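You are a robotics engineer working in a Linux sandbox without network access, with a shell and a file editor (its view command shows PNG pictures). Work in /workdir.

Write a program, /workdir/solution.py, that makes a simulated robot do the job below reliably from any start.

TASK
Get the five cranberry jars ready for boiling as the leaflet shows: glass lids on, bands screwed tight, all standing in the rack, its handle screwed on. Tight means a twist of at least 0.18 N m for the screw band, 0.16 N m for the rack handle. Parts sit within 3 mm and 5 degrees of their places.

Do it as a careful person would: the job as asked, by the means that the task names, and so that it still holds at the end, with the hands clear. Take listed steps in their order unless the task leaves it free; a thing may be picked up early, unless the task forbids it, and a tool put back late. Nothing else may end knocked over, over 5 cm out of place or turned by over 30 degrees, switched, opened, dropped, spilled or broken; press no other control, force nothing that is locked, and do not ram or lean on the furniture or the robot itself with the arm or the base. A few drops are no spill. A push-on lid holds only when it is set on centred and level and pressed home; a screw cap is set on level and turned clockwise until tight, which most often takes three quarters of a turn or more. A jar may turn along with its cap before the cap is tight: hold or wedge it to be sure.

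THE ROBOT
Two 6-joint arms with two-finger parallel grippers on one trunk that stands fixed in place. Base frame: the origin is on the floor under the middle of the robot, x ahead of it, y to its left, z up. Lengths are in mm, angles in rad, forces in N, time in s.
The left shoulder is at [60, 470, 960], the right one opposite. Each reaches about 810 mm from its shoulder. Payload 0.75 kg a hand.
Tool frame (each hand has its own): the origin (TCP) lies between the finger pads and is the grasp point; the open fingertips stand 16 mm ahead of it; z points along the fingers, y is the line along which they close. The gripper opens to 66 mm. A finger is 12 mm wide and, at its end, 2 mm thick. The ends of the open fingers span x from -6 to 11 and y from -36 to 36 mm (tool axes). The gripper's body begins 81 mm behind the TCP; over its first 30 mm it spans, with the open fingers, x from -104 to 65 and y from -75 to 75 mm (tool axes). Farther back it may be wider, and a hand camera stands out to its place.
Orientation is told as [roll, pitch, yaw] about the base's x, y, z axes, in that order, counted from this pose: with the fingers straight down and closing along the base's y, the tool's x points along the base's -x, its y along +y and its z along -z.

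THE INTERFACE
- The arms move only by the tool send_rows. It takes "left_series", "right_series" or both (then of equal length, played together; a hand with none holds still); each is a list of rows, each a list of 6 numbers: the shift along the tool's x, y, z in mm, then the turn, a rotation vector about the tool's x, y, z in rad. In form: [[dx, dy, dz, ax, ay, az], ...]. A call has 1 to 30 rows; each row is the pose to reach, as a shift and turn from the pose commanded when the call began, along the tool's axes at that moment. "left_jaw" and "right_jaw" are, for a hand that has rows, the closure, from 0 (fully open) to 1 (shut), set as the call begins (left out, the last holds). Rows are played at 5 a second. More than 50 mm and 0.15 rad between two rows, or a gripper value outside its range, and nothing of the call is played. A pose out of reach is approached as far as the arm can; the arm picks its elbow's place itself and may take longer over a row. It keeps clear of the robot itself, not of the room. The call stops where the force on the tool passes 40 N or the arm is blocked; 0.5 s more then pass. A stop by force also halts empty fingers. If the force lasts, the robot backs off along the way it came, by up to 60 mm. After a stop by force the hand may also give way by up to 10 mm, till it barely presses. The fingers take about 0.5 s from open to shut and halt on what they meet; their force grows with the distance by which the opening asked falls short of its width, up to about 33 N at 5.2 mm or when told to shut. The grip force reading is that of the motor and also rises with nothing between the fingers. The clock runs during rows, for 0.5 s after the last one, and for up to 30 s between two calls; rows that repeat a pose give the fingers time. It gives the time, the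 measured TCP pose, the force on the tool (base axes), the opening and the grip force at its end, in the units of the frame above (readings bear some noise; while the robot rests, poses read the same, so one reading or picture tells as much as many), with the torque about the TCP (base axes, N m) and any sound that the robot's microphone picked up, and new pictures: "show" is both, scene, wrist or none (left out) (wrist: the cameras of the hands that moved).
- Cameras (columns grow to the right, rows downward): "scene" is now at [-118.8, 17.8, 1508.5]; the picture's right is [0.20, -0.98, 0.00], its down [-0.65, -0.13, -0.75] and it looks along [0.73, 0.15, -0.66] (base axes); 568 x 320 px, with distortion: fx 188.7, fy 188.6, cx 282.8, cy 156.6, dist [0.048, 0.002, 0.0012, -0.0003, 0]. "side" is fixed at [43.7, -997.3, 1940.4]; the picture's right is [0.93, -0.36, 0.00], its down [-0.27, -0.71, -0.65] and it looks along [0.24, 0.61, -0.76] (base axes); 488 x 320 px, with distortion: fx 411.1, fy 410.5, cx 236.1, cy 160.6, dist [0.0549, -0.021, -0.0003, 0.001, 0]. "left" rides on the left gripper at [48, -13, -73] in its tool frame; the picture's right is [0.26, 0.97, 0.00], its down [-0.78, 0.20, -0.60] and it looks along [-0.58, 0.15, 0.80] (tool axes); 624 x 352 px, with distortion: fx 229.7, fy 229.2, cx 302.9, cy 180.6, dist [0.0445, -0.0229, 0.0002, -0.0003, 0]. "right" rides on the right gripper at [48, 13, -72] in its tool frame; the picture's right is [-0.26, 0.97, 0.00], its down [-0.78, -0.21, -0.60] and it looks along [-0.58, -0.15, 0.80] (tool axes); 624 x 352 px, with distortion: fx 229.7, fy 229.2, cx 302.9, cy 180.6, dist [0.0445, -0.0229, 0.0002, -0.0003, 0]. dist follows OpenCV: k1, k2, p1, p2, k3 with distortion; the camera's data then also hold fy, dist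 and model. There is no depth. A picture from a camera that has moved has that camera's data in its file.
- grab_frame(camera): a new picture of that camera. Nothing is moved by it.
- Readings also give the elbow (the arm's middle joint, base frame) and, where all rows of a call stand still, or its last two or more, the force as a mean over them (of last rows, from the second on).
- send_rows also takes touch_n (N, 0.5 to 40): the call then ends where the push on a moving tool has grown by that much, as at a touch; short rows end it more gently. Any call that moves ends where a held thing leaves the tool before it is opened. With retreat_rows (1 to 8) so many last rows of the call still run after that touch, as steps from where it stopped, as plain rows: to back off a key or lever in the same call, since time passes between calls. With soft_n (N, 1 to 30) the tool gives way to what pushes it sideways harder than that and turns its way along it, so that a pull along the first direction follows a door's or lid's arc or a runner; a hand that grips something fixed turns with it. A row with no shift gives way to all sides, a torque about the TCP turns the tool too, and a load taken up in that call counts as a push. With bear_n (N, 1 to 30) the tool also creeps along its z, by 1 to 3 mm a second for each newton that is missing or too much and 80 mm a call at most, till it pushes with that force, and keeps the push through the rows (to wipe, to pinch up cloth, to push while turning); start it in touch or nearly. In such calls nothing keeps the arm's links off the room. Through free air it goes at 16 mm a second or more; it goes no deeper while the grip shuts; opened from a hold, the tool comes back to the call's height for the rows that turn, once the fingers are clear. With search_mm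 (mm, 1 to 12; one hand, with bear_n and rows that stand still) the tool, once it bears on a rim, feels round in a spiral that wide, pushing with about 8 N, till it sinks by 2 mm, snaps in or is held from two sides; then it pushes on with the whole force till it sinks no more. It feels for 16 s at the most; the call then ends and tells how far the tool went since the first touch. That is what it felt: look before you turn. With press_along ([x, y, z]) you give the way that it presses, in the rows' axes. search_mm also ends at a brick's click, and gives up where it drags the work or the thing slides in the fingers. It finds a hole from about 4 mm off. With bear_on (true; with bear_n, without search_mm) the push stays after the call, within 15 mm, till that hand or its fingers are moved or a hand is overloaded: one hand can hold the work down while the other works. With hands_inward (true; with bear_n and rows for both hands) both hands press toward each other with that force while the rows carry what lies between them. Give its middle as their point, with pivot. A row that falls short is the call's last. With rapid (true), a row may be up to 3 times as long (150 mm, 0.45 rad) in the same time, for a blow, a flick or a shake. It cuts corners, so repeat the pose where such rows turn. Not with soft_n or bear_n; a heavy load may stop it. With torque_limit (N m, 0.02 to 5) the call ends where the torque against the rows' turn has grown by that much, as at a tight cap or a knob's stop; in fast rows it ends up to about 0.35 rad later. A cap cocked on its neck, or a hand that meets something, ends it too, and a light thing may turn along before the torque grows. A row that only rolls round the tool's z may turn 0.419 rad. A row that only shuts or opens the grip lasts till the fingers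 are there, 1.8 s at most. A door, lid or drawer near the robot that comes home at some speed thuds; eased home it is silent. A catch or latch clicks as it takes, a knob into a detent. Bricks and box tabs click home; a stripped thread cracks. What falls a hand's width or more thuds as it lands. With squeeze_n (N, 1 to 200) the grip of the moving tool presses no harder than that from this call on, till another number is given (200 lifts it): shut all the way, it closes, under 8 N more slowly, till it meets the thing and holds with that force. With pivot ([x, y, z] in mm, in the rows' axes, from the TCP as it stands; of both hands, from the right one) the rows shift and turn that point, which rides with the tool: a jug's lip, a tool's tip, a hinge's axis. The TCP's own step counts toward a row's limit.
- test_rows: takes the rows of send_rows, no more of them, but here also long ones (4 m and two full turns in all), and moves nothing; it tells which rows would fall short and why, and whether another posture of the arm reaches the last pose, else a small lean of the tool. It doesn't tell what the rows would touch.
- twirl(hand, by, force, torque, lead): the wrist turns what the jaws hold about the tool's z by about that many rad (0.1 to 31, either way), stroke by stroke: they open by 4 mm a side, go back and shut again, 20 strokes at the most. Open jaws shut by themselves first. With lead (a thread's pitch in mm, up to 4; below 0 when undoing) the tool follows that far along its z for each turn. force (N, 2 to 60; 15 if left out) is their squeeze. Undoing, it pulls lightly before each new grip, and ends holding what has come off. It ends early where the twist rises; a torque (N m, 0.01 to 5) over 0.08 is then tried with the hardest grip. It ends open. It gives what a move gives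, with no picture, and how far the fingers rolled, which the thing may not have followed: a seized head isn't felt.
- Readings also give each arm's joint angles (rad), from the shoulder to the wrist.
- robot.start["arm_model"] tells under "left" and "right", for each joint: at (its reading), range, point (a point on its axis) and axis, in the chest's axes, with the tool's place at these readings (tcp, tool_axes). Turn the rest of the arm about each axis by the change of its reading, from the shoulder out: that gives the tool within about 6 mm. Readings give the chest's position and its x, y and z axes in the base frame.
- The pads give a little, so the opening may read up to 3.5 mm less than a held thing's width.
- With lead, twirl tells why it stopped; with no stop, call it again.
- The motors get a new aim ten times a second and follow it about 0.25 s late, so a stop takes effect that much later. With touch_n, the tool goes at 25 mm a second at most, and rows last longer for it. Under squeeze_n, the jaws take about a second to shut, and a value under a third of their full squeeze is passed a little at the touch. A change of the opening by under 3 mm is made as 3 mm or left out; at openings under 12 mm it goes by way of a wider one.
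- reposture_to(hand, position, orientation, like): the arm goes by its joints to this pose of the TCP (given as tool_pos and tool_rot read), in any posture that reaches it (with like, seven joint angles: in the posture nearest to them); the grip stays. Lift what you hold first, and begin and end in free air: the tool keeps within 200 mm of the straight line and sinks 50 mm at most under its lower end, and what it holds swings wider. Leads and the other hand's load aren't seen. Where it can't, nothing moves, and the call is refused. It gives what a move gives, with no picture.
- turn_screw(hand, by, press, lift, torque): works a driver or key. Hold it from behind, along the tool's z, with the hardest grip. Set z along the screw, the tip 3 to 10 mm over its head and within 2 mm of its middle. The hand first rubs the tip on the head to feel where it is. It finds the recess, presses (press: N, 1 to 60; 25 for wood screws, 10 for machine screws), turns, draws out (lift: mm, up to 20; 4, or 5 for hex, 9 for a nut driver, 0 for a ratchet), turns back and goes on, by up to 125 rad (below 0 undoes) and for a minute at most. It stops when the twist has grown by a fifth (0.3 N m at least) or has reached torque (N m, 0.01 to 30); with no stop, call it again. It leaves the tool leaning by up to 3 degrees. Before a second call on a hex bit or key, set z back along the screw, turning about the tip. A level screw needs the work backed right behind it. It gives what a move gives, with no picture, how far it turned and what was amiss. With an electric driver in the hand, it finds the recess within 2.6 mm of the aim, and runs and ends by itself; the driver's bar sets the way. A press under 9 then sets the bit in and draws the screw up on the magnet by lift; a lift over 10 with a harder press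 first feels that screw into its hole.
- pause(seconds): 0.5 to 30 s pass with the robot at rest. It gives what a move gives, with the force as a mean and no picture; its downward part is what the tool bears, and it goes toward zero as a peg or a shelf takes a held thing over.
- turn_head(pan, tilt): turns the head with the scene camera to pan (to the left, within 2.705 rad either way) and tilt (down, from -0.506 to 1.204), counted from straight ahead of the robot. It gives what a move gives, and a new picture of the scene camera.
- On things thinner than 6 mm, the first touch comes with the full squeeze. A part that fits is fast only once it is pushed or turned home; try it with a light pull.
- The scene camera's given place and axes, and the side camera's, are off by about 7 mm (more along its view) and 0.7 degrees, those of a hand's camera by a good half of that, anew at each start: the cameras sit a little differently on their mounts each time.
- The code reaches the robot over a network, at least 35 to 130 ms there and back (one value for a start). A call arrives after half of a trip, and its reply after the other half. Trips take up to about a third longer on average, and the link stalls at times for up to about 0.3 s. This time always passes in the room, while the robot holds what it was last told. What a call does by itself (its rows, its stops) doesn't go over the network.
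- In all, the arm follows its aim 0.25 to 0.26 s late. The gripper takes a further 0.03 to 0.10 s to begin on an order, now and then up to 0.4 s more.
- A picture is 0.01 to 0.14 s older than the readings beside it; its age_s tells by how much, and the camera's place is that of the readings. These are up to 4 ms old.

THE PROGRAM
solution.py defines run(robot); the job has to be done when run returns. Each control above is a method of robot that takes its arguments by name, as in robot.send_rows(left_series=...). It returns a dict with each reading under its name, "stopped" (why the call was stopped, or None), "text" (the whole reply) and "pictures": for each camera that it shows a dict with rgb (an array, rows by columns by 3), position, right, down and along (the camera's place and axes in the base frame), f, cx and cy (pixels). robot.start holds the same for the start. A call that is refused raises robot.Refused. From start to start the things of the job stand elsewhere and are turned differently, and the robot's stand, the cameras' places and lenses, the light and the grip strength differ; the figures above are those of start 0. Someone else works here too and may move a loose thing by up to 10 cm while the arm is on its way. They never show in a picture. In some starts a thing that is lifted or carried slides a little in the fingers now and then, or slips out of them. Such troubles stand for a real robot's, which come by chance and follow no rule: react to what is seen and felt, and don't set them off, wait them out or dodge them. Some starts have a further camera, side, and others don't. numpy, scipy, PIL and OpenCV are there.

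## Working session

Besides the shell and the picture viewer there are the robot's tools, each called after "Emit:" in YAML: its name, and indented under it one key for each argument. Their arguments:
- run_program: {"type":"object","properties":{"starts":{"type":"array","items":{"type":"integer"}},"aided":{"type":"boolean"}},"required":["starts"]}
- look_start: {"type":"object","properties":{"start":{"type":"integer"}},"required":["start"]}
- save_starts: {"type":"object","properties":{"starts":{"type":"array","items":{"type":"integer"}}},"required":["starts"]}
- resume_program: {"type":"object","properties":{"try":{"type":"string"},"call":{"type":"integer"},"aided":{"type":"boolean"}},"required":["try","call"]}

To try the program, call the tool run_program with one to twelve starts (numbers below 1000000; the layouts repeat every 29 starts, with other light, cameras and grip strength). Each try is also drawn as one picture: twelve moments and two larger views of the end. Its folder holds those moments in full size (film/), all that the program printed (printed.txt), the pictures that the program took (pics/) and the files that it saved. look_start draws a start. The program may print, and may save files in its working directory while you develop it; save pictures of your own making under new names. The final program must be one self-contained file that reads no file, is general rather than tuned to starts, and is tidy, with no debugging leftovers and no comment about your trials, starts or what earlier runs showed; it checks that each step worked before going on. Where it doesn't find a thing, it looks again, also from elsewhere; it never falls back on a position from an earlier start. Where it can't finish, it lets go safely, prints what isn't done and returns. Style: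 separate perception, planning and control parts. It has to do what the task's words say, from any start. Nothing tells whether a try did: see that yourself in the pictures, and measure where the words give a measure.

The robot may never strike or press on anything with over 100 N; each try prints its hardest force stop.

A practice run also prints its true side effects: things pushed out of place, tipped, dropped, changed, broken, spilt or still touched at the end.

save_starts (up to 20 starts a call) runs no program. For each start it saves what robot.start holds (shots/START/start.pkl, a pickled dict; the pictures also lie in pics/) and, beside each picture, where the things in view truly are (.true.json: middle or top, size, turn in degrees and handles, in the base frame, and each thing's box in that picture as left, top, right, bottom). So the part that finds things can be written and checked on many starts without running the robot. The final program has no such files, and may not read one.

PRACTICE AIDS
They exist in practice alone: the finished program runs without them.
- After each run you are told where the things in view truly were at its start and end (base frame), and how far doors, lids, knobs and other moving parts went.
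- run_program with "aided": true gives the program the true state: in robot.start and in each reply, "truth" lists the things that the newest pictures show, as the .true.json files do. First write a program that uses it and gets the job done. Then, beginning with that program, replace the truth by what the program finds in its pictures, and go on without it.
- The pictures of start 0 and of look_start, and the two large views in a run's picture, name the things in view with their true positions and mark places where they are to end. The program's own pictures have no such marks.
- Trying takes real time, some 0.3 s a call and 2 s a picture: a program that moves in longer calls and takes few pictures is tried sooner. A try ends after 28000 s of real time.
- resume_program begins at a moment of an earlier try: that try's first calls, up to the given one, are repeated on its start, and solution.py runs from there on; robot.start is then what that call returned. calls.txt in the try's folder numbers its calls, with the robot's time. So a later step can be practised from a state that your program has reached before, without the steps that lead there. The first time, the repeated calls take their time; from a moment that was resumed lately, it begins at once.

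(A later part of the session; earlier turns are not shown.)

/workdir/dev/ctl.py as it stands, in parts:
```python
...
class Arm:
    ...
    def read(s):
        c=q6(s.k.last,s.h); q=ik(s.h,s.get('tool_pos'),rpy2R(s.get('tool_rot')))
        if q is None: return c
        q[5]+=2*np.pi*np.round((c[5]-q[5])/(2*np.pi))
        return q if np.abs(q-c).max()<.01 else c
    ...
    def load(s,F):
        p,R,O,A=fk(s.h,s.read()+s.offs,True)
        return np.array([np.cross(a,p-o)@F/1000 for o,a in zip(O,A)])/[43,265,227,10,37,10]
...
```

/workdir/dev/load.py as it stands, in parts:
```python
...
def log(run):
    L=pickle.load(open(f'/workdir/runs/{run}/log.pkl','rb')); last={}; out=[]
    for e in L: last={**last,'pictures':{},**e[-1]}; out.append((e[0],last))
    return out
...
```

```bash
cd /workdir; cat src/a_head.py src/b_model.py src/c_see.py src/d_find.py
```

```text
"""Get five cranberry jars ready for boiling.

In the leaflet's order: the rack is drawn within reach, the jars go into its wells, then come the
glass lids, the screw bands and the handle. The file has four parts: the model of robot and
things, perception, planning and control. Lengths are in mm, angles in rad, in the base frame.
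"""
from collections import namedtuple
from dataclasses import dataclass, field

import cv2
import numpy as np
from scipy import ndimage
from scipy.optimize import least_squares
from scipy.spatial.transform import Rotation

# ======================================================================================
# Model: the robot and the things
# ======================================================================================

X, Y, UP = np.eye(3)
FLAT = np.array([1.0, 1.0, 0.0])
SIDES = ("left", "right")
OUTWARD = {"left": 1.0, "right": -1.0}  # sign of y on each arm's side
SHOULDER = {side: np.array([60.0, 470.0 * OUTWARD[side], 960.0]) for side in SIDES}
UPPER_ARM = np.array([60.0, 0.0, 300.0])
FOREARM, HAND = 300.0, 200.0
FINGERTIP = np.array([3.8, 0.0, 15.2])  # midway between the fingertips, in the tool frame

TABLE, TRAY = 745.0, 751.0  # heights of the table top and of the trays' floors
WORKSPACE = (np.array([175.0, -560.0]), np.array([680.0, 640.0]))

# A round thing: its size, the circles that show as edges (radius, height over the foot, which
# part of the circle shows) and the walls that show as silhouettes (radius, from, to).
Shape = namedtuple("Shape", "name radius height rings walls")
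JAR = Shape("jar", 27.0, 68.0,
            ((24.4, 68.0, "far"), (21.3, 68.0, "near"), (24.3, 54.0, "facing"),
             (21.5, 54.0, "far"), (27.0, 46.0, "facing"), (26.3, 2.0, "facing")),
            ((27.0, 4.0, 45.0),))
LID = Shape("lid", 24.7, 12.0, ((24.7, 12.0, "all"), (24.3, 7.3, "facing")), ())
BAND = Shape("band", 28.3, 19.5, ((28.3, 19.5, "all"), (18.5, 19.4, "all"), (28.1, 0.0, "facing")),
             ((28.2, 2.0, 18.0),))
WELL = Shape("well", 30.3, 21.0, ((30.3, 20.7, "all"), (28.0, 4.5, "far"), (30.0, 3.5, "facing")), ())
RACK = Shape("rack", 104.0, 21.0, ((104.0, 3.5, "all"),), ())
HANDLE = Shape("handle", 16.7, 124.0,
               ((9.0, 0.0, "facing"), (9.0, 20.0, "all"), (16.7, 101.0, "facing"), (16.7, 121.0, "far")),
               ((9.0, 1.0, 19.0), (4.0, 24.0, 96.0), (16.7, 103.0, 120.0)))
WELL_CIRCLE = 71.5  # distance of the wells from the rack's stud


@dataclass(eq=False)
class Thing:
    """A thing as it was last seen. The handle's foot is the mouth of its socket."""
    shape: Shape
    foot: np.ndarray
    axis: np.ndarray = field(default_factory=UP.copy)
    yaw: float = 0.0
    match: float = 0.0  # the share of its outline that the picture confirmed

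    def at(self, height):
        return self.foot + height * self.axis

    def wells(self):
        return [self.foot + WELL_CIRCLE * heading(self.yaw + 0.4 * np.pi * i) for i in range(5)]


def unit(vector):
    return vector / (np.linalg.norm(vector, axis=-1, keepdims=True) + 1e-12)


def turn(rotation_vector):
    return Rotation.from_rotvec(rotation_vector).as_matrix()


def turn_of(matrix):
    return Rotation.from_matrix(matrix).as_rotvec()


def heading(angle):
    return np.array([np.cos(angle), np.sin(angle), 0.0])


def bearing(vector):
    return float(np.arctan2(vector[1], vector[0]))


def gap(a, b):
    """Distance between two points, seen from above."""
    return float(np.hypot(a[0] - b[0], a[1] - b[1]))


def wrap(angle, period=2 * np.pi):
    return (angle + period / 2) % period - period / 2


def fingers_down(yaw, lean=0.0, toward=0.0):
    """Tool axes for fingers that point down, leaning by `lean` to the compass angle `toward`."""
    return turn(-lean * heading(toward + np.pi / 2)) @ turn(yaw * UP) @ np.diag([-1.0, 1.0, -1.0])


def chain(side, joints):
    """TCP, tool axes, and a point on each joint's axis with its direction."""
    spin = -OUTWARD[side]
    local = np.array([spin * UP, Y, Y, spin * UP, Y, spin * UP])
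    frames = [np.eye(3)]
    for step in turn(local * np.asarray(joints)[:, None]):
        frames.append(frames[-1] @ step)
    elbow = SHOULDER[side] + frames[2] @ UPPER_ARM
    wrist = elbow + FOREARM * frames[3][:, 2]
    points = np.array([SHOULDER[side], SHOULDER[side], elbow, wrist, wrist, wrist])
    axes = np.array([frame @ axis for frame, axis in zip(frames, local)])
    return wrist + HAND * frames[6][:, 2], frames[6], points, axes


def forward(side, joints):
    return chain(side, joints)[:2]


def jacobian(side, joints, point):
    """How a point that rides with the tool moves with each joint (3 x 6)."""
    _, _, points, axes = chain(side, joints)
    return np.cross(axes, point - points).T


def inverse(side, position, axes):
    """Joint angles for a tool pose; the arm is stretched toward a pose that is out of reach."""
    spin, upper = -OUTWARD[side], np.linalg.norm(UPPER_ARM)
    wrist = position - HAND * axes[:, 2] - SHOULDER[side]
    span = min(np.linalg.norm(wrist), upper + FOREARM - 0.5)
    crank = np.arctan2(UPPER_ARM[0], UPPER_ARM[2])
    lift = (np.arctan2(np.hypot(wrist[0], wrist[1]), wrist[2]) - crank
            - np.arccos((upper ** 2 + span ** 2 - FOREARM ** 2) / (2 * upper * span)))
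    elbow = np.pi + crank - np.arccos((upper ** 2 + FOREARM ** 2 - span ** 2) / (2 * upper * FOREARM))
    rest = (turn(bearing(wrist) * UP) @ turn((lift + elbow) * Y)).T @ axes
    return np.array([spin * bearing(wrist), lift, elbow, spin * np.arctan2(rest[1, 2], rest[0, 2]),
                     np.arccos(np.clip(rest[2, 2], -1, 1)), spin * np.arctan2(rest[2, 1], -rest[2, 0])])


def read_pose(reply, side):
    axes = Rotation.from_euler("xyz", reply[side + "_tool_rot"]).as_matrix() @ fingers_down(0.0)
    return np.array(reply[side + "_tool_pos"], float), axes


def read_joints(reply, side):
    """The motors' angles, taken from the tool's pose where they agree, as that has more digits."""
    coarse = np.delete(np.array(reply[side + "_joint angles"], float), 2)
    fine = coarse + wrap(inverse(side, *read_pose(reply, side)) - coarse)
    return fine if np.abs(fine - coarse).max() < 0.01 else coarse


# ======================================================================================
# Perception: pictures, edges and the fitting of outlines
# ======================================================================================

class Camera:
    """A pinhole camera with lens distortion. The columns of `axes` are right, down and along."""

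    def __init__(self, lens, position, axes):
        self.matrix, self.distortion = self.lens = lens
        self.position, self.axes = position, axes

    def project(self, points):
        local = (points - self.position) @ self.axes
        x, y = np.moveaxis(local[..., :2] / np.maximum(local[..., 2:], 1e-3), -1, 0)
        k1, k2, p1, p2, k3 = self.distortion
        r2 = np.minimum(x * x + y * y, 3.2)
        radial = 1 + r2 * (k1 + r2 * (k2 + r2 * k3))
        bent = np.stack([x * radial + 2 * p1 * x * y + p2 * (r2 + 2 * x * x),
                         y * radial + 2 * p2 * x * y + p1 * (r2 + 2 * y * y)], -1)
        return bent * np.diag(self.matrix)[:2] + self.matrix[:2, 2]

    def rays(self, pixels):
        flat = cv2.undistortPoints(np.reshape(pixels, (-1, 1, 2)).astype(float), *self.lens)
        return np.c_[flat.reshape(-1, 2), np.ones(len(flat))] @ self.axes.T

    def hit(self, rays, height):
        """Where rays meet a level plane."""
        return self.position + rays * ((height - self.position[2]) / np.minimum(rays[..., 2:], -1e-3))


class Calibration:
    """What is known of one arm: its camera's place on the hand and the errors of its joints."""

    def __init__(self, side, start):
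        picture = start["pictures"][side]
        position, axes = read_pose(start, side)
        u, _, vt = np.linalg.svd(np.array([picture["right"], picture["down"], picture["along"]]).T)
        matrix = np.array([[picture["f"], 0, picture["cx"]],
                           [0, picture.get("fy", picture["f"]), picture["cy"]], [0, 0, 1.0]])
        lens = matrix, np.array(picture.get("dist", np.zeros(5)), float)
        self.side = side
        self.mount = Camera(lens, axes.T @ (picture["position"] - position), axes.T @ u @ vt)
        self.offsets = np.zeros(6)

    def camera(self, joints):
        position, axes = forward(self.side, joints + self.offsets)
        return Camera(self.mount.lens, position + axes @ self.mount.position, axes @ self.mount.axes)


def sample(image, pixels):
    """Interpolated values of an image at any array of pixels."""
    flat = np.asarray(pixels, np.float32).reshape(-1, 2)
    padded = np.concatenate([flat, np.zeros((1024 - len(flat) % 1024, 2), np.float32)])
    values = cv2.remap(image, padded.reshape(-1, 1024, 2), None, cv2.INTER_LINEAR)
    return values.reshape(len(padded), -1)[:len(flat)].reshape(*pixels.shape[:-1], values[0, 0].size)


def finger_lines(opening):
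    """The straight edges of both fingers that a hand camera sees: tip, inner and outer edge."""
    half = opening / 2
    lines = np.array([[[7.2, half, 15.2], [0.5, half, 15.2]],
                      [[-1.9, half, 12.7], [-23.5, half + 5.7, -50.0]],
                      [[9.12, half + 1.32, 13.2], [17.1, half + 17.0, -25.0]]])
    return lines, lines * [1, -1, 1]


class View:
    """A hand camera's picture with its colour gradients and the arm's state when it was taken."""

    def __init__(self, calibration, reply):
        side = calibration.side
        self.calibration = calibration
        self.joints, self.opening = read_joints(reply, side), reply[side + "_grip_width"]
        self.colour = cv2.GaussianBlur(reply["pictures"][side]["rgb"].astype(np.float32), (0, 0), 0.8)
        noise = 2 * np.sqrt(cv2.GaussianBlur(self.colour.mean(2), (0, 0), 6) + 4)[..., None]
        self.gx = cv2.Sobel(self.colour, -1, 1, 0, scale=1 / 8) / noise
        self.gy = cv2.Sobel(self.colour, -1, 0, 1, scale=1 / 8) / noise
        xx, yy, xy = ((a * b).sum(2) for a, b in ((self.gx,) * 2, (self.gy,) * 2, (self.gx, self.gy)))
        self.strength = np.sqrt(xx + yy)
        self.grain = {0: np.dstack([xx - yy, 2 * xy]) / (xx + yy + 0.35 ** 2)[..., None]}

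    @property
    def camera(self):
        return self.calibration.camera(self.joints)

    @property
    def tool(self):
        return forward(self.calibration.side, self.joints + self.calibration.offsets)

    def free(self):
        """The pixels that the fingers leave free."""
        free = np.zeros(self.strength.shape, np.uint8)
        free[3:-3, 3:-3] = 1
        for _, inner, outer in finger_lines(self.opening):
            (a, b), (c, d) = (self.calibration.mount.project(line) for line in (inner, outer))
            b, d = a + 4 * (b - a), c + 6 * (d - c)
            finger = [np.array([c, a, b, [d[0], b[1]], d]).astype(np.int32)]
            cv2.fillPoly(free, finger, 0)
            cv2.polylines(free, finger, True, 0, 7)
        return free

    def shows(self, points, camera=None, blocks=()):
        """Which points are in the picture, and hidden neither by the fingers nor by `blocks`."""
        camera = camera or self.camera
        ahead = unit(points - camera.position) @ camera.axes[:, 2] > 0.5
        seen = ahead & (sample(self.free(), camera.project(points))[:, 0] > 0)
        for thing in blocks:
            seen &= ~hidden_by(thing, points, camera.position)
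        return seen

    def agreement(self, pixels, normals, blur=0):
        """From -1 to 1: how far the picture has an edge with that normal at each pixel."""
        if blur not in self.grain:
            self.grain[blur] = cv2.GaussianBlur(self.grain[0], (0, 0), blur)
        grain, (nx, ny) = sample(self.grain[blur], pixels), np.moveaxis(normals, -1, 0)
        return grain[..., 0] * (nx * nx - ny * ny) + grain[..., 1] * 2 * nx * ny

    def nearest_edges(self, pixels, normals, reach):
        """For each pixel the way along its normal to the best edge nearby, and that edge's weight."""
        steps = np.arange(-reach - 0.5, reach + 0.6, 0.5)
        probes = pixels[:, None] + steps[:, None] * normals[:, None]
        gx, gy = sample(self.gx, probes), sample(self.gy, probes)
        nx, ny = normals.T[:, :, None, None]
        across = np.linalg.norm(gx * nx + gy * ny, axis=-1)
        along = np.linalg.norm(gx * ny - gy * nx, axis=-1)[:, 1:-1]
        before, here, after = across[:, :-2], across[:, 1:-1], across[:, 2:]
        peaks = (here >= before) & (here > after) & (here > 1.5 * along)
        weights = peaks * here ** 2 / (here ** 2 + 0.3 ** 2)
        ways = steps[1:-1] + peaks * 0.25 * (before - after) / np.minimum(before - 2 * here + after, -1e-6)
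        best = np.arange(len(pixels)), np.argmax(weights * np.sqrt(here) * np.exp(-(ways / reach) ** 2), 1)
        return ways[best], weights[best]

    def edge_rays(self):
        """Rays through the edge pixels, rays one pixel farther along each edge, and weights."""
        angle = 0.5 * np.arctan2(self.grain[0][..., 1], self.grain[0][..., 0])
        slopes = [(500 * np.minimum(self.strength, 30) * part(angle)).astype(np.int16) for part in (np.cos, np.sin)]
        rows, columns = np.nonzero(cv2.Canny(*slopes, 80, 120, L2gradient=True) * self.free())
        pixels, angle = np.c_[columns, rows].astype(float), angle[rows, columns]
        onward = pixels + np.c_[-np.sin(angle), np.cos(angle)]
        weights = np.linalg.norm(self.grain[0][rows, columns], axis=1)
        return self.camera.rays(pixels), self.camera.rays(onward), weights


def hidden_by(thing, points, eye):
    """Which points an upright thing hides from the eye."""
    sight = eye - points
    low, high = (np.clip((thing.foot[2] + z - points[:, 2]) / sight[:, 2], 0, 1) for z in (0, thing.shape.height))
    closest = ((thing.foot - points) * sight) @ FLAT / (sight ** 2 @ FLAT + 1e-9)
    passing = (points + np.clip(closest, low, high)[:, None] * sight - thing.foot) * FLAT
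    return (np.linalg.norm(passing, axis=1) < thing.shape.radius + 1.5) & (high > low)


def line_points(a, b, spacing):
    count = int(np.linalg.norm(b - a) / spacing) + 2
    return np.linspace(a, b, count), np.tile(unit(b - a), (count, 1))


def outline(thing, eye, spacing=3.5):
    """Points on the edges that a thing shows to the eye, and the edges' directions there."""
    offset = eye - thing.foot
    aside = offset - thing.axis * (offset @ thing.axis)
    front, distance = unit(aside), np.linalg.norm(aside) + 1e-9
    flank = np.cross(thing.axis, front)
    pieces = []
    for radius, height, part in thing.shape.rings:
        angle = np.linspace(-np.pi, np.pi, int(2 * np.pi * radius / spacing), endpoint=False)[:, None]
        low, high = {"all": (-1, 1), "near": (0, 1), "far": (-1, 0), "facing": (radius / distance, 1)}[part]
        angle = angle[(np.cos(angle[:, 0]) >= low) & (np.cos(angle[:, 0]) <= high)]
        pieces.append((thing.at(height) + radius * (np.cos(angle) * front + np.sin(angle) * flank),
                       np.cos(angle) * flank - np.sin(angle) * front))
    for radius, low, high in thing.shape.walls:
        if distance > 1.3 * radius:
            slant = distance / np.linalg.norm(eye - thing.at(low))
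            for angle in np.arccos(radius / distance) * np.array([-1, 1]):
                out = radius * (np.cos(angle) * front + np.sin(angle) * flank)
                pieces.append(line_points(thing.at(low) + out, thing.at(high) + out, spacing / slant))
    if thing.shape is RACK:
        pieces += [outline(Thing(WELL, well), eye, spacing) for well in thing.wells()]
    return tuple(np.vstack(part) for part in zip(*pieces))


class Sighting:
    """The edge points that one view should show, and how they move there with a rigid motion."""

    def __init__(self, view, camera, points, directions):
        self.view, self.camera, self.points = view, camera, points
        tangents = unit(camera.project(points + 0.2 * directions) - camera.project(points))
        self.normals = np.c_[tangents[:, 1], -tangents[:, 0]]

    def pixels(self, motion, centre):
        return self.camera.project((self.points - centre) @ turn(motion[3:]).T + centre + motion[:3])

    def linearised(self, motion, centre, modes):
        pixels = self.pixels(motion, centre)
        return pixels, np.stack([self.pixels(motion + 0.01 * mode, centre) - pixels for mode in modes], -1) / 0.01


def search(sightings, centre, modes, blurs, tries):
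    """The best weights of the modes for laying the outline on the edges, by random search."""
    random = np.random.default_rng(0)
    models = [sighting.linearised(np.zeros(6), centre, modes) for sighting in sightings]
    trials = random.normal(size=(tries, len(modes)))
    trials[0] = 0
    for blur in np.repeat(blurs, 2):
        scores = sum(sighting.view.agreement(pixels + np.moveaxis(slopes @ trials.T, -1, 0), sighting.normals, blur).sum(1)
                     for sighting, (pixels, slopes) in zip(sightings, models))
        best = trials[np.argsort(-scores * np.exp(-0.01 * (trials ** 2).sum(1)))[:tries // 20]]
        a, b, c = best[random.integers(len(best), size=(3, tries))]
        trials = a + 0.6 * (b - c) * random.random((tries, 1)) + 0.03 * blur * random.normal(size=a.shape)
        trials[:len(best)] = best
    return trials[0]


def align(sightings, centre, modes, blurs=(), tries=300):
    """The motion (shift, and turn about the centre) that lays outlines on the pictures' edges.

    Each row of `modes` is one standard deviation of that motion. Also gives the share of the
    outline that then lies on an edge.
    """
    weights = search(sightings, centre, modes, blurs, tries) if len(blurs) else np.zeros(len(modes))
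    for reach in (3, 2, 1.5):
        rows = []
        for sighting in sightings:
            pixels, slopes = sighting.linearised(weights @ modes, centre, modes)
            rows.append((np.einsum("pc,pck->pk", sighting.normals, slopes),
                         *sighting.view.nearest_edges(pixels, sighting.normals, reach)))
        slopes, ways, trust = (np.concatenate(part) for part in zip(*rows))
        step = np.zeros(len(modes))
        for scale in (reach, reach / 2, 0.8):
            pull = slopes.T * trust / (1 + ((ways - slopes @ step) / scale) ** 2) ** 2 / 1.5 ** 2
            step = np.linalg.solve(pull @ slopes + np.eye(len(modes)), pull @ ways - weights)
        weights = weights + step
    return weights @ modes, float(np.mean(trust * (np.abs(ways - slopes @ step) < 0.8)))


def spread(shift, tilt=0.0, yaw=0.0):
    """Modes of motion along and about the frame's axes."""
    sizes = np.r_[shift, tilt, tilt, yaw]
    return np.diag(sizes)[sizes > 0]


def track(views, thing, modes, blurs=(3, 1.5), blocks=(), in_hand=False, least=0.3):
    """The thing as the views show it, starting from where it is expected; None if out of sight.

    With `in_hand` the thing is given and returned in the tool frame.
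    """
    for stage in (blurs, ()) if len(blurs) else ((),):
        sightings, shown = [], 0.0
        for view in views:
            camera = view.calibration.mount if in_hand else view.camera
            points, directions = outline(thing, camera.position)
            seen = view.shows(points, camera, blocks)
            shown = max(shown, seen.mean())
            if seen.sum() > 5:
                sightings.append(Sighting(view, camera, points[seen], directions[seen]))
        if shown < least or not sightings:
            return None
        centre = thing.at(thing.shape.height)
        motion, match = align(sightings, centre, modes, stage)
        axis = turn(motion[3:]) @ thing.axis
        thing = Thing(thing.shape, centre + motion[:3] - thing.shape.height * axis, axis, thing.yaw + motion[5], match)
        if len(stage):
            modes = modes * 0.7
    return thing


def calibrate_mount(calibration, views):
    """Find the camera's true place on the hand from the fingers' edges."""
    mount, sightings = calibration.mount, []
    for view in views:
        pieces = [line_points(*line, 1.2) for finger in finger_lines(view.opening) for line in finger]
        sightings.append(Sighting(view, mount, *(np.vstack(part) for part in zip(*pieces))))
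    modes = spread([4.0, 4.0, 4.0], 0.004, 0.004)
    motion, match = align(sightings, mount.position, modes, (8, 5, 3, 2, 1), tries=2000)
    back = turn(motion[3:]).T
    calibration.mount = Camera(mount.lens, mount.position - back @ motion[:3], back @ mount.axes)
    return match


# ======================================================================================
# Perception: finding things, and the errors of the joints
# ======================================================================================

CELL = 2.0  # size of a cell in the maps of the workspace
MAP_SIZE = tuple(((WORKSPACE[1] - WORKSPACE[0]) / CELL).astype(int))


def vote_map(camera, edges, shape, height, blur=3.0):
    """For each cell, about the share of a shape's circles that shows with its foot there."""
    rays, onward, weights = edges
    votes, length = np.zeros(np.prod(MAP_SIZE)), 0.0
    for radius, z, part in shape.rings:
        points = camera.hit(rays, height + z)
        steps = camera.hit(onward, height + z) - points
        worth = weights * np.minimum(np.linalg.norm(steps, axis=1), 5.0)
        across = np.cross(unit(steps), UP)
        for outward in (across, -across):
            centres = points - radius * outward
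            near = ((camera.position - centres) * outward).sum(1) > 0
            cells = np.round((centres[:, :2] - WORKSPACE[0]) / CELL).astype(int)
            valid = ((cells >= 0) & (cells < MAP_SIZE)).all(1) & ((part == "all") | (near != (part == "far")))
            votes += np.bincount(np.ravel_multi_index(cells[valid].T, MAP_SIZE), worth[valid], len(votes))
        length += np.pi * radius * (2 if part == "all" else 1)
    return ndimage.gaussian_filter(votes.reshape(MAP_SIZE), blur / CELL) * 2 * np.pi * (blur / CELL) ** 2 / length


def peaks(scores, least, most):
    """The cells that score best within their surroundings, best first."""
    cells = np.argwhere((scores == ndimage.maximum_filter(scores, 15)) & (scores > least))
    return cells[np.argsort(-scores[tuple(cells.T)])[:most]]


def cell_point(cell, height):
    return np.r_[WORKSPACE[0] + CELL * cell, height]


def surface_colours(view, thing, bands, camera=None):
    """The colours seen on a thing along circles (radius, height, whether the near part only)."""
    camera = camera or view.camera
    rings = tuple((radius, height, "facing" if wall else "all") for radius, height, wall in bands)
    points = outline(Thing(Shape("probe", 0, 0, rings, ()), thing.foot, thing.axis), camera.position)[0]
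    return sample(view.colour, camera.project(points[view.shows(points, camera)]))
```

```bash
cd /workdir; cat dev/ctl.py dev/e8.py dev/load.py dev/t18.py dev/lib0.py
```

```text
def ikc(h,p,R,near=None):
    q=ik(h,p,R)
    if q is None: raise ValueError('out of reach %s'%np.round(p))
    if near is not None: q[5]+=2*np.pi*np.round((near[5]-q[5])/(2*np.pi))
    return q
def sag(q): return np.array([0,.0105+.024*np.sin(q[1]),.008,0,.001,0])
def band(q): return np.array([.004,.55*sag(q)[1],.008,.0025,.002,.0065])
class Link:
    def __init__(s,robot):
        s.r=robot; s.t0=time.time(); s.last=dict(robot.start); s.log=[('start',{},robot.start)]; s.f=open('trace.txt','w')
    def call(s,tag,name,**kw):
        rep=getattr(s.r,name)(**kw); s.last.update(rep); s.log.append((tag,kw,rep)); return rep
    def note(s,*a): print(*a,file=s.f,flush=True)
    def truth(s,tag='truth',cam='scene'):
        return s.call(tag,'grab_frame',camera=cam)['truth']
    def save(s): pickle.dump(s.log,open('log.pkl','wb'))
class Arm:
    def __init__(s,link,h,offs):
        s.k=link; s.h=h; s.offs=np.array(offs,float); s.q=s.read(); s.lag=sag(s.q)
    def get(s,n): return s.k.last[s.h+'_'+n]
    def read(s):
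        c=q6(s.k.last,s.h); q=ik(s.h,s.get('tool_pos'),rpy2R(s.get('tool_rot')))
        if q is None: return c
        q[5]+=2*np.pi*np.round((c[5]-q[5])/(2*np.pi))
        return q if np.abs(q-c).max()<.01 else c
    def pose(s): return fk(s.h,s.read()+s.offs)
    def show(s,tag,rep):
        p,R=s.pose()
        s.k.note('%d %s %s t%.1f (%.0f)'%(len(s.k.log)-1,tag,s.h[0],rep['clock'],time.time()-s.k.t0),'p',p.round(1),'rpy',R2rpy(R).round(3),'F',s.get('wrist_force'),'T',s.get('wrist_torque'),'w',s.get('grip_width'),s.get('grasp_force'),'' if not rep['stopped'] else 'STOP '+str(rep['stopped']))
    def play(s,Q,tag='',jaw=None,hold=0,gain=.8,**kw):
        """Q: true joint targets"""
        q0=s.read(); c0=q0-s.lag; p0,R0_=fk(s.h,c0); prev=q0; u=s.lag-sag(q0); rows=[]; way=np.zeros(6)
        Q=[q-s.offs for q in Q]
        for q in Q:
            go=np.abs(q-prev)>.0012; d=np.sign(q-prev); way=np.where(go,d,way); prev=np.where(go,q,prev)
            u=np.where(go,u+gain*(-d*band(q)-u),u); c=prev-sag(q)-u
            p,R=fk(s.h,c); rows.append(np.r_[R0_.T@(p-p0),logR(R0_.T@R)].tolist())
        rows+=rows[-1:]*hold
        if jaw is not None: kw[s.h+'_jaw']=jaw
        rep=s.k.call(tag,'send_rows',**{s.h+'_series':rows},**kw)
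        q=s.read(); b=band(q); u=np.clip(q-c-sag(q),-b,b)
        moved=np.abs(q-q0)>.002
        s.lag=sag(q)+np.where(moved&(way!=0),-way*b,u)
        s.show(tag,rep); return rep
    def line(s,p,R,step=30,ang=.09,q6=None):
        q=s.read()+s.offs; p0,Ra=fk(s.h,q); p=np.asarray(p,float); q1=ikc(s.h,p,R)
        if q6 is not None: q1[5]+=2*np.pi*np.round((q6-q1[5])/(2*np.pi))
        w=logR(Ra.T@R); axis=np.cross(Ra[:,2],R[:,2])
        n=max(1,int(np.ceil(max(np.linalg.norm(p-p0)/step,(abs(q1[5]-q[5])+abs(q1[0]-q[0])+np.linalg.norm(axis))/ang))))
        Q=[]
        for t in np.arange(1,n+1)/n:
            z=Ra[:,2]*(1-t)+R[:,2]*t; z/=np.linalg.norm(z); x=np.cross([0,1,0],z); x/=np.linalg.norm(x)
            qq=ikc(s.h,p0+(p-p0)*t,np.c_[x,np.cross(z,x),z]); qq[5]=q[5]+(q1[5]-q[5])*t; Q.append(qq)
        return Q
    def move(s,p,R,tag='move',step=30,ang=.09,q6=None,**kw):
        while True:
            Q=s.line(p,R,step,ang,q6)
            if len(Q)<=26: return s.play(Q,tag,**kw)
            s.play(Q[:22],tag,**{k:v for k,v in kw.items() if k!='show'})
    def settle(s,p,R,tol=.8,n=4,tag='settle'):
        for _ in range(n):
            p0,Ra=s.pose()
            if np.linalg.norm(p0-p)<tol and np.linalg.norm(logR(Ra.T@R))<.008: break
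            s.play([ikc(s.h,p,R,s.read())],tag,hold=1)
    def wristq(s,p,at,free=(1,3,4)):
        q=s.read()+s.offs; free=list(free)
        for _ in range(3):
            t,R,O,A=fk(s.h,q,True); t=t+R@at; J=np.array([np.cross(A[j],t-O[j]) for j in free]).T
            q[free]+=np.linalg.solve(J[:len(free)],(p-t)[:len(free)])
        return q
    def at(s,at): p,R=s.pose(); return p+R@at
    def fine(s,p,at=np.zeros(3),tol=.5,n=3,tag='fine'):
        for _ in range(n):
            if np.linalg.norm((s.at(at)-p)[:2])<tol: break
            s.play([s.wristq(p,at,(3,4))],tag,hold=1,gain=.5)
    def sink(s,p,at=np.zeros(3),step=4,tag='sink',**kw):
        a=s.at(at); n=max(1,int(np.ceil(np.linalg.norm(p-a)/step)))
        return s.play([s.wristq(a+(p-a)*(i+1)/n,at) for i in range(n)],tag,**kw)
    def nudge(s,D,tag='nudge',jaw=None,**kw):
        q0=s.read(); c0=q0-s.lag; p0,Ra=fk(s.h,c0); rows=[]
        for d in D:
            p,R=fk(s.h,c0+d); rows.append(np.r_[Ra.T@(p-p0),logR(Ra.T@R)])
        rep=s.raw(rows,tag,jaw,**kw); s.lag=s.read()-c0-D[-1]
        if rep['stopped']: s.lag[5]=0
        s.k.note('      lag',(s.lag*1000).round(0),'q6 %.3f'%s.read()[5]); return rep
    def load(s,F):
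        p,R,O,A=fk(s.h,s.read()+s.offs,True)
        return np.array([np.cross(a,p-o)@F/1000 for o,a in zip(O,A)])/[43,265,227,10,37,10]
    def raw(s,rows,tag='raw',jaw=None,**kw):
        if jaw is not None: kw[s.h+'_jaw']=jaw
        rep=s.k.call(tag,'send_rows',**{s.h+'_series':[list(map(float,r)) for r in rows]},**kw); s.show(tag,rep); return rep
    def grip(s,jaw,tag='grip',n=1,**kw): return s.raw([[0]*6]*n,tag,jaw=jaw,**kw)
    def aim(s,p,reach=585,yaw=None):
        """tool orientation at p: down, tilted outward as far as the reach needs"""
        v=np.asarray(p,float)-SH[s.h]; az=np.arctan2(v[1],v[0])
        for t in np.arange(0,1,.01):
            R=down(az if yaw is None else yaw,t,az)
            if np.linalg.norm(v-200*R[:,2])<reach: return R
OFFS={1:([-.022,.006,-.007,.039,.023,-.003],[-.007,.004,-.007,.006,.021,-.015]),2:([.002,-.012,.017,.007,-.025,-.098],[-.022,-.007,.007,.06,-.003,-.041]),
3:([-.017,.004,-.007,.029,.021,.023],[.003,-.014,.02,-.002,-.024,-.023]),22:([.003,.008,-.014,-.017,.02,.002],[-.015,-.003,.001,.037,.007,-.021])}
def named(tr,n): return [t for t in tr if n in t['name']]
def brief(t): return t['name'].split()[-1],t['centre'],t.get('yaw'),t.get('tilt')
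UP=np.array([0,0,1.])
np.set_printoptions(suppress=True,precision=2)
def run(robot):
    k=Link(robot)
    try: job(k)
    finally: k.save()
def azim(h,p): return np.arctan2(*(np.array(p)-SH[h])[1::-1])
VIEWS=[((540,520,980),0,-1.6,0),((410,210,980),0,.2,0),((420,40,950),0,-.1,0),((380,0,980),.15,.9,0),((380,280,1020),0,.7,0),((290,440,1020),0,.1,0)]
def job(k):
    k.call('head','turn_head',pan=.1,tilt=.9)
    A={h:Arm(k,h,np.zeros(6)) for h in('left','right')}
    A['right'].move([290,-440,1020],down(0),step=45,ang=.13)
    for h in A:
        s=-SG[h]
        for (x,y,z),tilt,yaw,jaw in VIEWS:
            p=np.array([x,s*y,z]); a=azim(h,p)
            A[h].move(p,down(a+s*yaw,tilt,a),'view',step=45,ang=.13,jaw=jaw,hold=1,show='wrist')
import glob,pickle,sys,time,json
for _f in sorted(glob.glob('/workdir/src/*.py')): exec(compile(open(_f).read(),_f,'exec'))
sys.path.insert(0,'/workdir/dev'); from mont import mont
np.set_printoptions(suppress=True,precision=2,linewidth=200)
def log(run):
    L=pickle.load(open(f'/workdir/runs/{run}/log.pkl','rb')); last={}; out=[]
    for e in L: last={**last,'pictures':{},**e[-1]}; out.append((e[0],last))
    return out
def truths(r):
    S={'jar':JAR,'lid':LID,'band':BAND,'rack':RACK}; o=[]
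    for t in r['truth']:
        s=S[t['name'].split()[-1]]; h={'jar':34,'lid':6.3,'band':10,'rack':11}[s.name]; z=t['centre'][2]-h
        z=min((745,751,749,z),key=lambda v:abs(v-z) if v!=z else .6)
        o.append(Thing(s,np.array([*t['centre'][:2],z],float),yaw=np.radians(t['yaw']+90),match=t['tilt']))
    return o
def draw(view,things,S=2,cam=None,im=None,col=(0,255,0),text=True):
    cam=cam or view.camera; H,W=view.strength.shape
    if im is None: im=cv2.resize(view.colour[::-1,::-1,::-1].astype(np.uint8),None,fx=S,fy=S,interpolation=cv2.INTER_CUBIC)
    f=lambda u:(np.array([W-1,H-1])-u+.5)*S-.5
    for t in things:
        if t is None: continue
        for u in f(cam.project(outline(t,cam.position)[0])):
            if abs(u).max()<5000: cv2.circle(im,tuple(np.round(u*8).astype(int).tolist()),6,col,-1,cv2.LINE_AA,3)
        u=f(cam.project(t.at(t.shape.height)))
        if text and abs(u).max()<5000: cv2.putText(im,'%s%.2f'%(t.shape.name[0],t.match),(int(u[0])-15,int(u[1])),0,.4,(0,255,255),1)
    return im
exec(open('/workdir/dev/load.py').read())
L=log(sys.argv[1]); ims=[]
for h in SIDES:
    c=Calibration(h,L[0][1]); R=[r for t,r in L if h in r['pictures'] and r[h+'_grip_width']>60]; V=[View(c,r) for r in R]; calibrate_mount(c,V[:3])
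    for v in V[1:3]:
        t=time.time(); e=v.edge_rays(); o=[]
        for s in (JAR,LID,BAND,WELL):
            m=vote_map(v.camera,e,s,750)
            for cell in peaks(m,.2,9):
                th=track([v],Thing(s,cell_point(cell,750)),spread([3,3,5],.02),blurs=(2,))
                if th is not None and th.match>.4: o.append(th); print(s.name,m[tuple(cell)].round(2),round(th.match,2),th.foot.round(),end=' | ')
        print(len(e[0]),time.time()-t); ims.append(draw(v,o,1.5))
mont(ims,'view/a.png',2)
import numpy as np, cv2, pickle, time, json
from scipy.spatial.transform import Rotation as Rot
R0=np.diag([-1.,1,-1])
def rv(v): return Rot.from_rotvec(np.asarray(v,float)).as_matrix()
def logR(R): return Rot.from_matrix(R).as_rotvec()
def rpy2R(r): return Rot.from_euler('xyz',r).as_matrix()@R0
def R2rpy(R): return Rot.from_matrix(R@R0).as_euler('xyz')
def down(yaw=0,tilt=0,toward=None):
    """tool down, yawed; tilted so the fingers point toward azimuth 'toward'"""
    R=rv([0,0,yaw])@R0
    if tilt:
        a=yaw if toward is None else toward
        R=rv(np.array([np.sin(a),-np.cos(a),0])*tilt)@R
    return R
class Ex:
    def __init__(s,robot):
        s.r=robot; s.last=robot.start; s.log=[]; s.keep('start',robot.start)
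    def keep(s,tag,rep):
        s.last={**s.last,**rep}
        s.log.append((tag,rep))
        return rep
    def pose(s,h): return np.array(s.last[h+'_tool_pos']),rpy2R(s.last[h+'_tool_rot'])
    def rows(s,h,p,R,step=40,ang=0.12,n=None):
        p0,Rc=s.pose(h)
        d=Rc.T@(np.asarray(p,float)-p0); w=logR(Rc.T@R)
        n=n or max(1,int(np.ceil(max(np.linalg.norm(d)/step,np.linalg.norm(w)/ang))))
        return [list(map(float,np.r_[d,w]*(k+1)/n)) for k in range(n)]
    def send(s,h,rows,tag='',**kw):
        if 'jaw' in kw: kw[h+'_jaw']=kw.pop('jaw')
        t=time.time()
        rep=s.r.send_rows(**{h+'_series':rows},**kw)
        s.keep(tag,rep); s.show(h,tag,rep,time.time()-t); return rep
    def show(s,h,tag,rep,dt=0):
        print(tag,h,'t',rep.get('clock'),'pos',rep[h+'_tool_pos'],'rot',rep[h+'_tool_rot'],'F',rep[h+'_wrist_force'],'T',rep[h+'_wrist_torque'],'w',rep[h+'_grip_width'],rep[h+'_grasp_force'],'stop',rep['stopped'],'(%.1fs)'%dt)
    def go(s,h,p,R,tag='go',step=40,ang=0.12,**kw):
        rows=s.rows(h,p,R,step,ang)
        if len(rows)>30:
            s.send(h,rows[:25],tag); rows=s.rows(h,p,R,step,ang)
        return s.send(h,rows,tag,**kw)
    def pic(s,cam,tag=''):
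        t=time.time(); rep=s.r.grab_frame(camera=cam); s.keep(tag,rep); print('pic',cam,tag,'%.1fs'%(time.time()-t)); return rep
    def save(s,name='log.pkl'):
        pickle.dump(s.log,open(name,'wb'))
```

```bash
cd /workdir; cat dev/e7.py; echo ------; cat dev/e6.py; cat dev/lp.py dev/mont.py
```

```text
np.set_printoptions(suppress=True,precision=2)
TIP=np.array([3.8,0,15.2]); E6=np.eye(6)[5]
def run(robot):
    k=Link(robot)
    try: job(k)
    finally: k.save()
def near(tr,n,p): return min(named(tr,n),key=lambda t:np.linalg.norm(np.array(t['centre'][:2])-np.array(p)[:2]))
def azim(h,p): return np.arctan2(*(np.array(p)-SH[h])[1::-1])
def drag(k,L,rack):
    g=np.r_[rack[:2],745+9]; R=L.aim(g+[0,0,60]); p=g-R@TIP
    L.move(p+110*UP,R,jaw=.3); L.move(p+30*UP,R,step=20,show='wrist'); L.sink(g,TIP,step=8); L.grip(1,n=3)
    g=L.at(TIP)
    for tgt in ([305,rack[1],g[2]],[305,0,g[2]]):
        R=L.aim(np.array(tgt)); L.move(np.array(tgt)-R@TIP,R,tag='drag',step=14,ang=.04)
    L.grip(.3,n=2); p,R=L.pose(); L.move(p+100*UP,R,step=20,jaw=0,show='wrist')
    return named(k.last['truth'],'rack')[0]
def transfer(k,A,t,dest,gz,err,drop):
    name=t['name'].split()[-1]; c=np.array(t['centre']); z0=t['foot_top_z'][0]; hh=c[2]-z0; g=np.r_[c[:2],z0+gz]
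    far=max(np.linalg.norm((x-SH[A.h])[:2]) for x in (g,dest)); a=azim(A.h,g); R=A.aim(SH[A.h]*[1,1,0]+[far*np.cos(a),far*np.sin(a),915 if name=='jar' else 880],reach=590); p=g-R@TIP; hi=max(p[2]+90,915 if name=='jar' else 880)
    q=A.pose()[0]; A.move(np.r_[p[:2],hi],R,jaw=0); A.move(p+40*UP,R,step=20,show='wrist'); A.move(p,R,step=8); A.grip(1,n=3)
    p,R=A.pose(); foot=R.T@(np.r_[c[:2],z0]-p); A.move(np.r_[p[:2],hi],R,step=20)
    R=rv([0,0,azim(A.h,dest)-azim(A.h,c)])@R
    A.move(np.r_[(dest-R@foot)[:2],hi],R); up=28 if name=='jar' else 20; A.move(dest+up*UP-R@foot,R,step=15,hold=1,show='wrist')
    t=near(k.last['truth'],name,dest); d=np.array(t['centre'])-A.at(foot); foot=foot+A.pose()[1].T@(d*[1,1,0]); k.note('  d',d,t['tilt'])
    dest=dest+err; A.sink(dest+(up-6)*UP,foot); A.fine(dest,foot,n=2,tol=.8); k.note('  miss',A.at(foot)-dest+err)
    A.sink(dest-drop*UP,foot,step=3,hold=1,show='wrist'); k.note('  ERR',err,'foot',A.at(foot)-dest+err,[brief(t) for t in k.last['truth'] if np.linalg.norm(np.array(t['centre'][:2])-dest[:2])<20 or 'rack' in t['name']])
    A.grip(0,n=3); p,R=A.pose(); A.move(p+50*UP,R,step=15,show='wrist'); k.note('  END',[brief(t) for t in k.last['truth'] if np.linalg.norm(np.array(t['centre'][:2])-dest[:2])<30 or 'rack' in t['name']])
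    A.move(np.r_[p[:2],hi],R); return k.last['truth']
def tolerance(k,L,Rr,tr,tang):
    rk=drag(k,L,np.array(named(tr,'rack')[0]['centre'])); t2=[rk]
    def wells(rk): return [np.r_[np.array(rk['centre'][:2])+71.5*np.array([np.cos(a),np.sin(a)]),749] for a in np.radians(rk['yaw']+90+72*np.arange(5))]
    order=sorted(range(5),key=lambda i:np.linalg.norm(wells(rk)[i]-SH['right']))[:3]
    def err(h,p,e): a=azim(h,p)+tang; return e*np.array([np.cos(a),np.sin(a),0])
    J=[]
    for i,t,e in zip(order,sorted(named(tr,'jar'),key=lambda t:t['centre'][0]),(2.5,4,5.5)):
        w=wells(named(t2,'rack')[0])[i]; t2=transfer(k,L,t,w,44,err('left',w,e),5)
    L.move([300,450,1000],down(0)); t2=k.truth(); J=[np.array(near(t2,'jar',wells(named(t2,'rack')[0])[i])['centre']) for i in order]
    for j,t,e in zip(J,sorted(named(tr,'lid'),key=lambda t:t['centre'][0]),(2,3.5,5)): t2=transfer(k,Rr,t,np.r_[j[:2],j[2]+28],7.5,err('right',j,e),4)
    for j,t,e in zip(J,[t for t in named(tr,'band') if t['centre'][1]<0],(2,3.5,5)): t2=transfer(k,Rr,t,np.r_[j[:2],j[2]+28],6,err('right',j,-e),5)
    Rr.move([250,-560,1050],down(0)); k.truth()
def handle(k,A,rk,foot):
    S=np.r_[rk['centre'][:2],767.]; az=azim(A.h,S); R=down(az+2.85)
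    A.move([300,-SG[A.h]*170,930],down(az)); A.move([300,-SG[A.h]*170,930],R,q6=-SG[A.h]*2.85,show='wrist')
    A.move(np.r_[(S-R@foot)[:2],950],R); A.move(S+25*UP-R@foot,R,step=15,hold=1,show='wrist')
    u=np.array([np.cos(az),np.sin(az),0]); v=np.cross(UP,u); E=E6*SG[A.h]
    for e in [(0,0)]+[(r*np.cos(a),r*np.sin(a)) for r,n in((2.5,6),(5,10)) for a in np.arange(n)*6.283/n]:
        T=S+e[0]*u+e[1]*v; A.move(T+14*UP-R@foot,R); A.sink(T+5*UP,foot); A.fine(T,foot,n=2,tol=.8); a=A.at(foot)-S; k.truth('probe',A.h)
        r=A.sink(T-9*UP,foot,step=1.5,touch_n=3); b=A.at(foot)-S; k.note('  PROBE',np.array(e),'from',np.array([a@u,a@v,a[2]]),'to',np.array([b@u,b@v,b[2]]))
        if b[2]<-4: break
    else: return
    k.truth('in',A.h)
    for stroke in range(4):
        if stroke: A.grip(1,n=3)
        d=A.load(-8*UP); A.nudge([d*(i+1)/2 for i in range(2)],'press')
        for i in range(7):
            r=A.nudge([E*.2*(j+1) for j in range(4)],'roll',torque_limit=.25)
            if r['stopped']: break
        k.note(named(k.truth('stroke',A.h),'rack'))
        A.nudge([(A.lag-sag(A.read()))*(i+1)/2 for i in range(2)],'unload'); A.grip(.1,n=2,show='wrist')
        if r['stopped'] or stroke==3: break
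        for i in range(2): A.nudge([-E*.4*(j+1) for j in range(7)],'back')
        A.fine(S,n=2)
    p,R=A.pose(); A.move(p+60*UP,R,step=15,show='both')
def job(k):
    k.call('head','turn_head',pan=.1,tilt=.9); rack=named(k.last['truth'] if named(k.last['truth'],'rack') else k.log[0][2]['truth'],'rack')[0]['centre']
    st={572:1,495:2,508:22}.get(int(rack[0]),3); k.note('start',st)
    L=Arm(k,'left',OFFS[st][0]); Rr=Arm(k,'right',OFFS[st][1])
    Rr.move([250,-560,1050],down(0),step=45,ang=.13); L.move([250,560,1050],down(0),step=45,ang=.13); tr=k.truth()
    if st in(3,22): return tolerance(k,L,Rr,tr,0 if st==3 else np.pi/2)
    rk=drag(k,L,np.array(rack))
    if st==2:
        g=np.array([623,411,751+106.]); R=down(azim('left',g)); p=g-R@TIP
        L.move([450,380,980],R,jaw=0); L.move([570,415,950],R,show='wrist'); L.move(p+45*UP,R,show='wrist'); L.move(p,R,step=8); L.fine(g,TIP,n=2); L.grip(1,n=3,show='wrist')
        p,R=L.pose(); foot=R.T@(np.array([623,411,751.])-p)+[0,-3,0]; L.move(p+25*UP,R,step=8); L.move([560,411,955],R,step=15,show='wrist'); handle(k,L,rk,foot)
    else:
        ax=np.array([-.09,1,0]); ax/=np.linalg.norm(ax); knob=np.array([599,425,768.]); g=knob+62*ax-9*UP
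        R=np.c_[ax,np.cross(-UP,ax),-UP]; p=g-R@TIP
        L.move([450,380,980],down(0)); L.move(p+130*UP,R,jaw=.55,show='wrist'); L.move(p+50*UP,R,show='wrist'); L.move(p,R,step=8); L.fine(g,TIP,n=2); L.grip(1,n=3,show='wrist')
        p,R=L.pose(); kn=R.T@(knob-p); k.note('knob in hand',kn); L.move(p+130*UP,R,step=15,show='wrist')
        L.move([400,250,950],down(-np.pi/2)); K=np.array([330,-30,960.]); RL=down(-np.pi/2,np.pi/4); RR=down(np.pi/2,np.pi/4)
        L.move(K-RL@kn,RL,hold=1,show='both'); K=L.at(kn); a=L.pose()[1][:,0]; k.note('axis',a,RR[:,2])
        G=np.array([2.5,0,9.]); Rr.move(K-RR@G-110*RR[:,2],RR,jaw=0,show='wrist'); Rr.move(K-RR@G-40*RR[:,2],RR,step=15,show='wrist'); Rr.move(K-RR@G,RR,step=8); Rr.fine(K,G,n=1)
        Rr.grip(1,n=3,show='both'); k.truth('ho','left'); p,R=Rr.pose(); foot=R.T@(K+119*a-p); k.note('foot',foot)
        L.grip(.3,n=2); p,R=L.pose(); L.move(p-70*R[:,2],R,step=15); L.move([300,450,1000],down(0)); handle(k,Rr,rk,foot)
------
np.set_printoptions(suppress=True,precision=2)
def run(robot):
    k=Link(robot); k.note(time.ctime())
    try: job(k)
    finally: k.save(); k.note(time.ctime())
def near(tr,n,p): return min(named(tr,n),key=lambda t:np.linalg.norm(np.array(t['centre'][:2])-p[:2]))
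def job(k):
    A=Arm(k,'right',OFFS[1][1]); tip=np.array([3.8,0,15.2]); E6=np.eye(6)[5]
    def rep(tag,cam='right'):
        tr=k.truth(tag,cam); k.note('   ',tag,[brief(t) for t in tr if np.linalg.norm(np.array(t['centre'][:2])-[307,4])<110 and 'lid' not in t['name']]); return tr
    c=np.array([311.,-67+2.4,832]); R=down(1.0+2.8)
    A.move(c+70*UP,down(1),jaw=0); A.move(c+50*UP,R,q6=-2.8); A.move(c+25*UP,R,step=15); A.fine(c+25*UP); A.sink(c); A.fine(c)
    for stroke in range(2):
        A.grip(1,n=3); d=A.load(-20*UP); k.note('load',d*1000)
        A.nudge([d*(i+1)/4 for i in range(4)],'press'); rep('press')
        if stroke==0:
            for i in range(2): A.nudge([E6*.28*(j+1) for j in range(10)],'roll',torque_limit=.3)
            rep('rolled')
        else:
            for i in range(12):
                r=A.nudge([E6*.1*(j+1) for j in range(4)],'roll',torque_limit=.3); rep('roll')
                if r['stopped']: k.note(r['text']); break
            for i in range(5):
                r=A.nudge([E6*.03*(j+1) for j in range(2)]+[E6*.06]*2,'more'); rep('more')
        A.nudge([(A.lag-sag(A.read()))*(i+1)/2 for i in range(2)],'unload'); A.grip(0,n=2); rep('open')
        if stroke==0:
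            for i in range(2): A.nudge([-E6*.4*(j+1) for j in range(7)],'back')
            A.fine(c)
    p,R=A.pose(); A.move(p+60*UP,R,step=15); rep('left')
"""lp.py run out [idx...] : montage of logged pictures"""
import sys,pickle,cv2,numpy as np,argparse
a=argparse.ArgumentParser(); a.add_argument('run'); a.add_argument('idx',nargs='*'); a.add_argument('-c',type=int,default=3); a.add_argument('-s',type=float,default=.75); a.add_argument('-o',default='view/a.png'); a.add_argument('--crop',type=int,nargs=4); a.add_argument('-l',action='store_true'); a=a.parse_args()
L=pickle.load(open(f'runs/{a.run}/log.pkl','rb')); P=[(i,e[0],c,p) for i,e in enumerate(L) for c,p in (e[-1].get('pictures') or {}).items()]
if a.l or not a.idx: print(' '.join(f'{i}{c[0]}:{t}' for i,t,c,p in P)); sys.exit()
ims=[]
for i,t,c,p in P:
    if str(i)+c[0] in a.idx or (str(i) in a.idx and c in('left','right')):
        im=p['rgb'][...,::-1]
        if c in('left','right'): im=im[::-1,::-1]
        im=cv2.resize(im,(624,352))
        if a.crop: im=im[a.crop[1]:a.crop[3],a.crop[0]:a.crop[2]]
        im=cv2.resize(im,None,fx=a.s,fy=a.s,interpolation=cv2.INTER_AREA if a.s<1 else cv2.INTER_CUBIC); cv2.putText(im,f'{i}{c[0]} {t}',(5,18),0,.55,(0,255,255),1); ims.append(im)
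while len(ims)%a.c: ims.append(ims[0]*0)
cv2.imwrite(a.o,np.vstack([np.hstack(ims[i:i+a.c]) for i in range(0,len(ims),a.c)]))
import sys,cv2,numpy as np
def mont(files,out,cols=2,scale=1.0,crop=None,label=True):
    ims=[]
    for f in files:
        im=cv2.imread(f) if isinstance(f,str) else f
        if im is None: continue
        if crop: im=im[crop[1]:crop[3],crop[0]:crop[2]]
        im=cv2.resize(im,None,fx=scale,fy=scale,interpolation=cv2.INTER_CUBIC if scale>=1 else cv2.INTER_AREA)
        if label and isinstance(f,str): cv2.putText(im,f[-34:],(3,14),0,0.45,(0,255,255),1)
        ims.append(im)
    h=max(i.shape[0] for i in ims); w=max(i.shape[1] for i in ims)
    rows=(len(ims)+cols-1)//cols
    M=np.zeros((rows*h,cols*w,3),np.uint8)
    for k,i in enumerate(ims):
        M[(k//cols)*h:(k//cols)*h+i.shape[0],(k%cols)*w:(k%cols)*w+i.shape[1]]=i
    cv2.imwrite(out,M)
if __name__=='__main__':
    import argparse
    a=argparse.ArgumentParser(); a.add_argument('out'); a.add_argument('files',nargs='+'); a.add_argument('-c',type=int,default=2); a.add_argument('-s',type=float,default=1); a.add_argument('--crop',type=int,nargs=4)
    a=a.parse_args(); mont(a.files,a.out,a.c,a.s,a.crop)
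```

```bash
cd /workdir; python3 dev/lp.py 015_start52 -l; python3 dev/lp.py 015_start52 3 4 5 6 7 8 9 10 11 12 13 14 15 16 -c 3 -s 0.8; python3 - <<'E'
exec(open('dev/load.py').read())
L=log('015_start52'); print(L[0][1]['truth'][:2]); print([ (t,r['clock']) for t,r in L])
E
```

```text
0s:start 0r:start 0l:start 0s:start 1s:head 3l:view 4l:view 5l:view 6l:view 7l:view 8l:view 9r:view 10r:view 11r:view 12r:view 13r:view 14r:view
[{'name': 'preserving rack', 'centre': [564.0, 112.0, 756.0], 'size': [208.0, 208.0, 22.0], 'yaw': -90.0, 'tilt': 0, 'foot_top_z': [745.0, 767.0]}, {'name': 'cranberry jar', 'centre': [604.0, 358.0, 785.0], 'size': [54.0, 54.0, 68.0], 'yaw': -96.0, 'tilt': 0, 'foot_top_z': [751.0, 819.0]}]
[('start', 0.0), ('head', 1.1), ('move', 4.7), ('view', 10.5), ('view', 15.2), ('view', 17.0), ('view', 19.8), ('view', 22.0), ('view', 24.3), ('view', 28.3), ('view', 33.1), ('view', 34.9), ('view', 37.6), ('view', 39.8), ('view', 42.2)]
```

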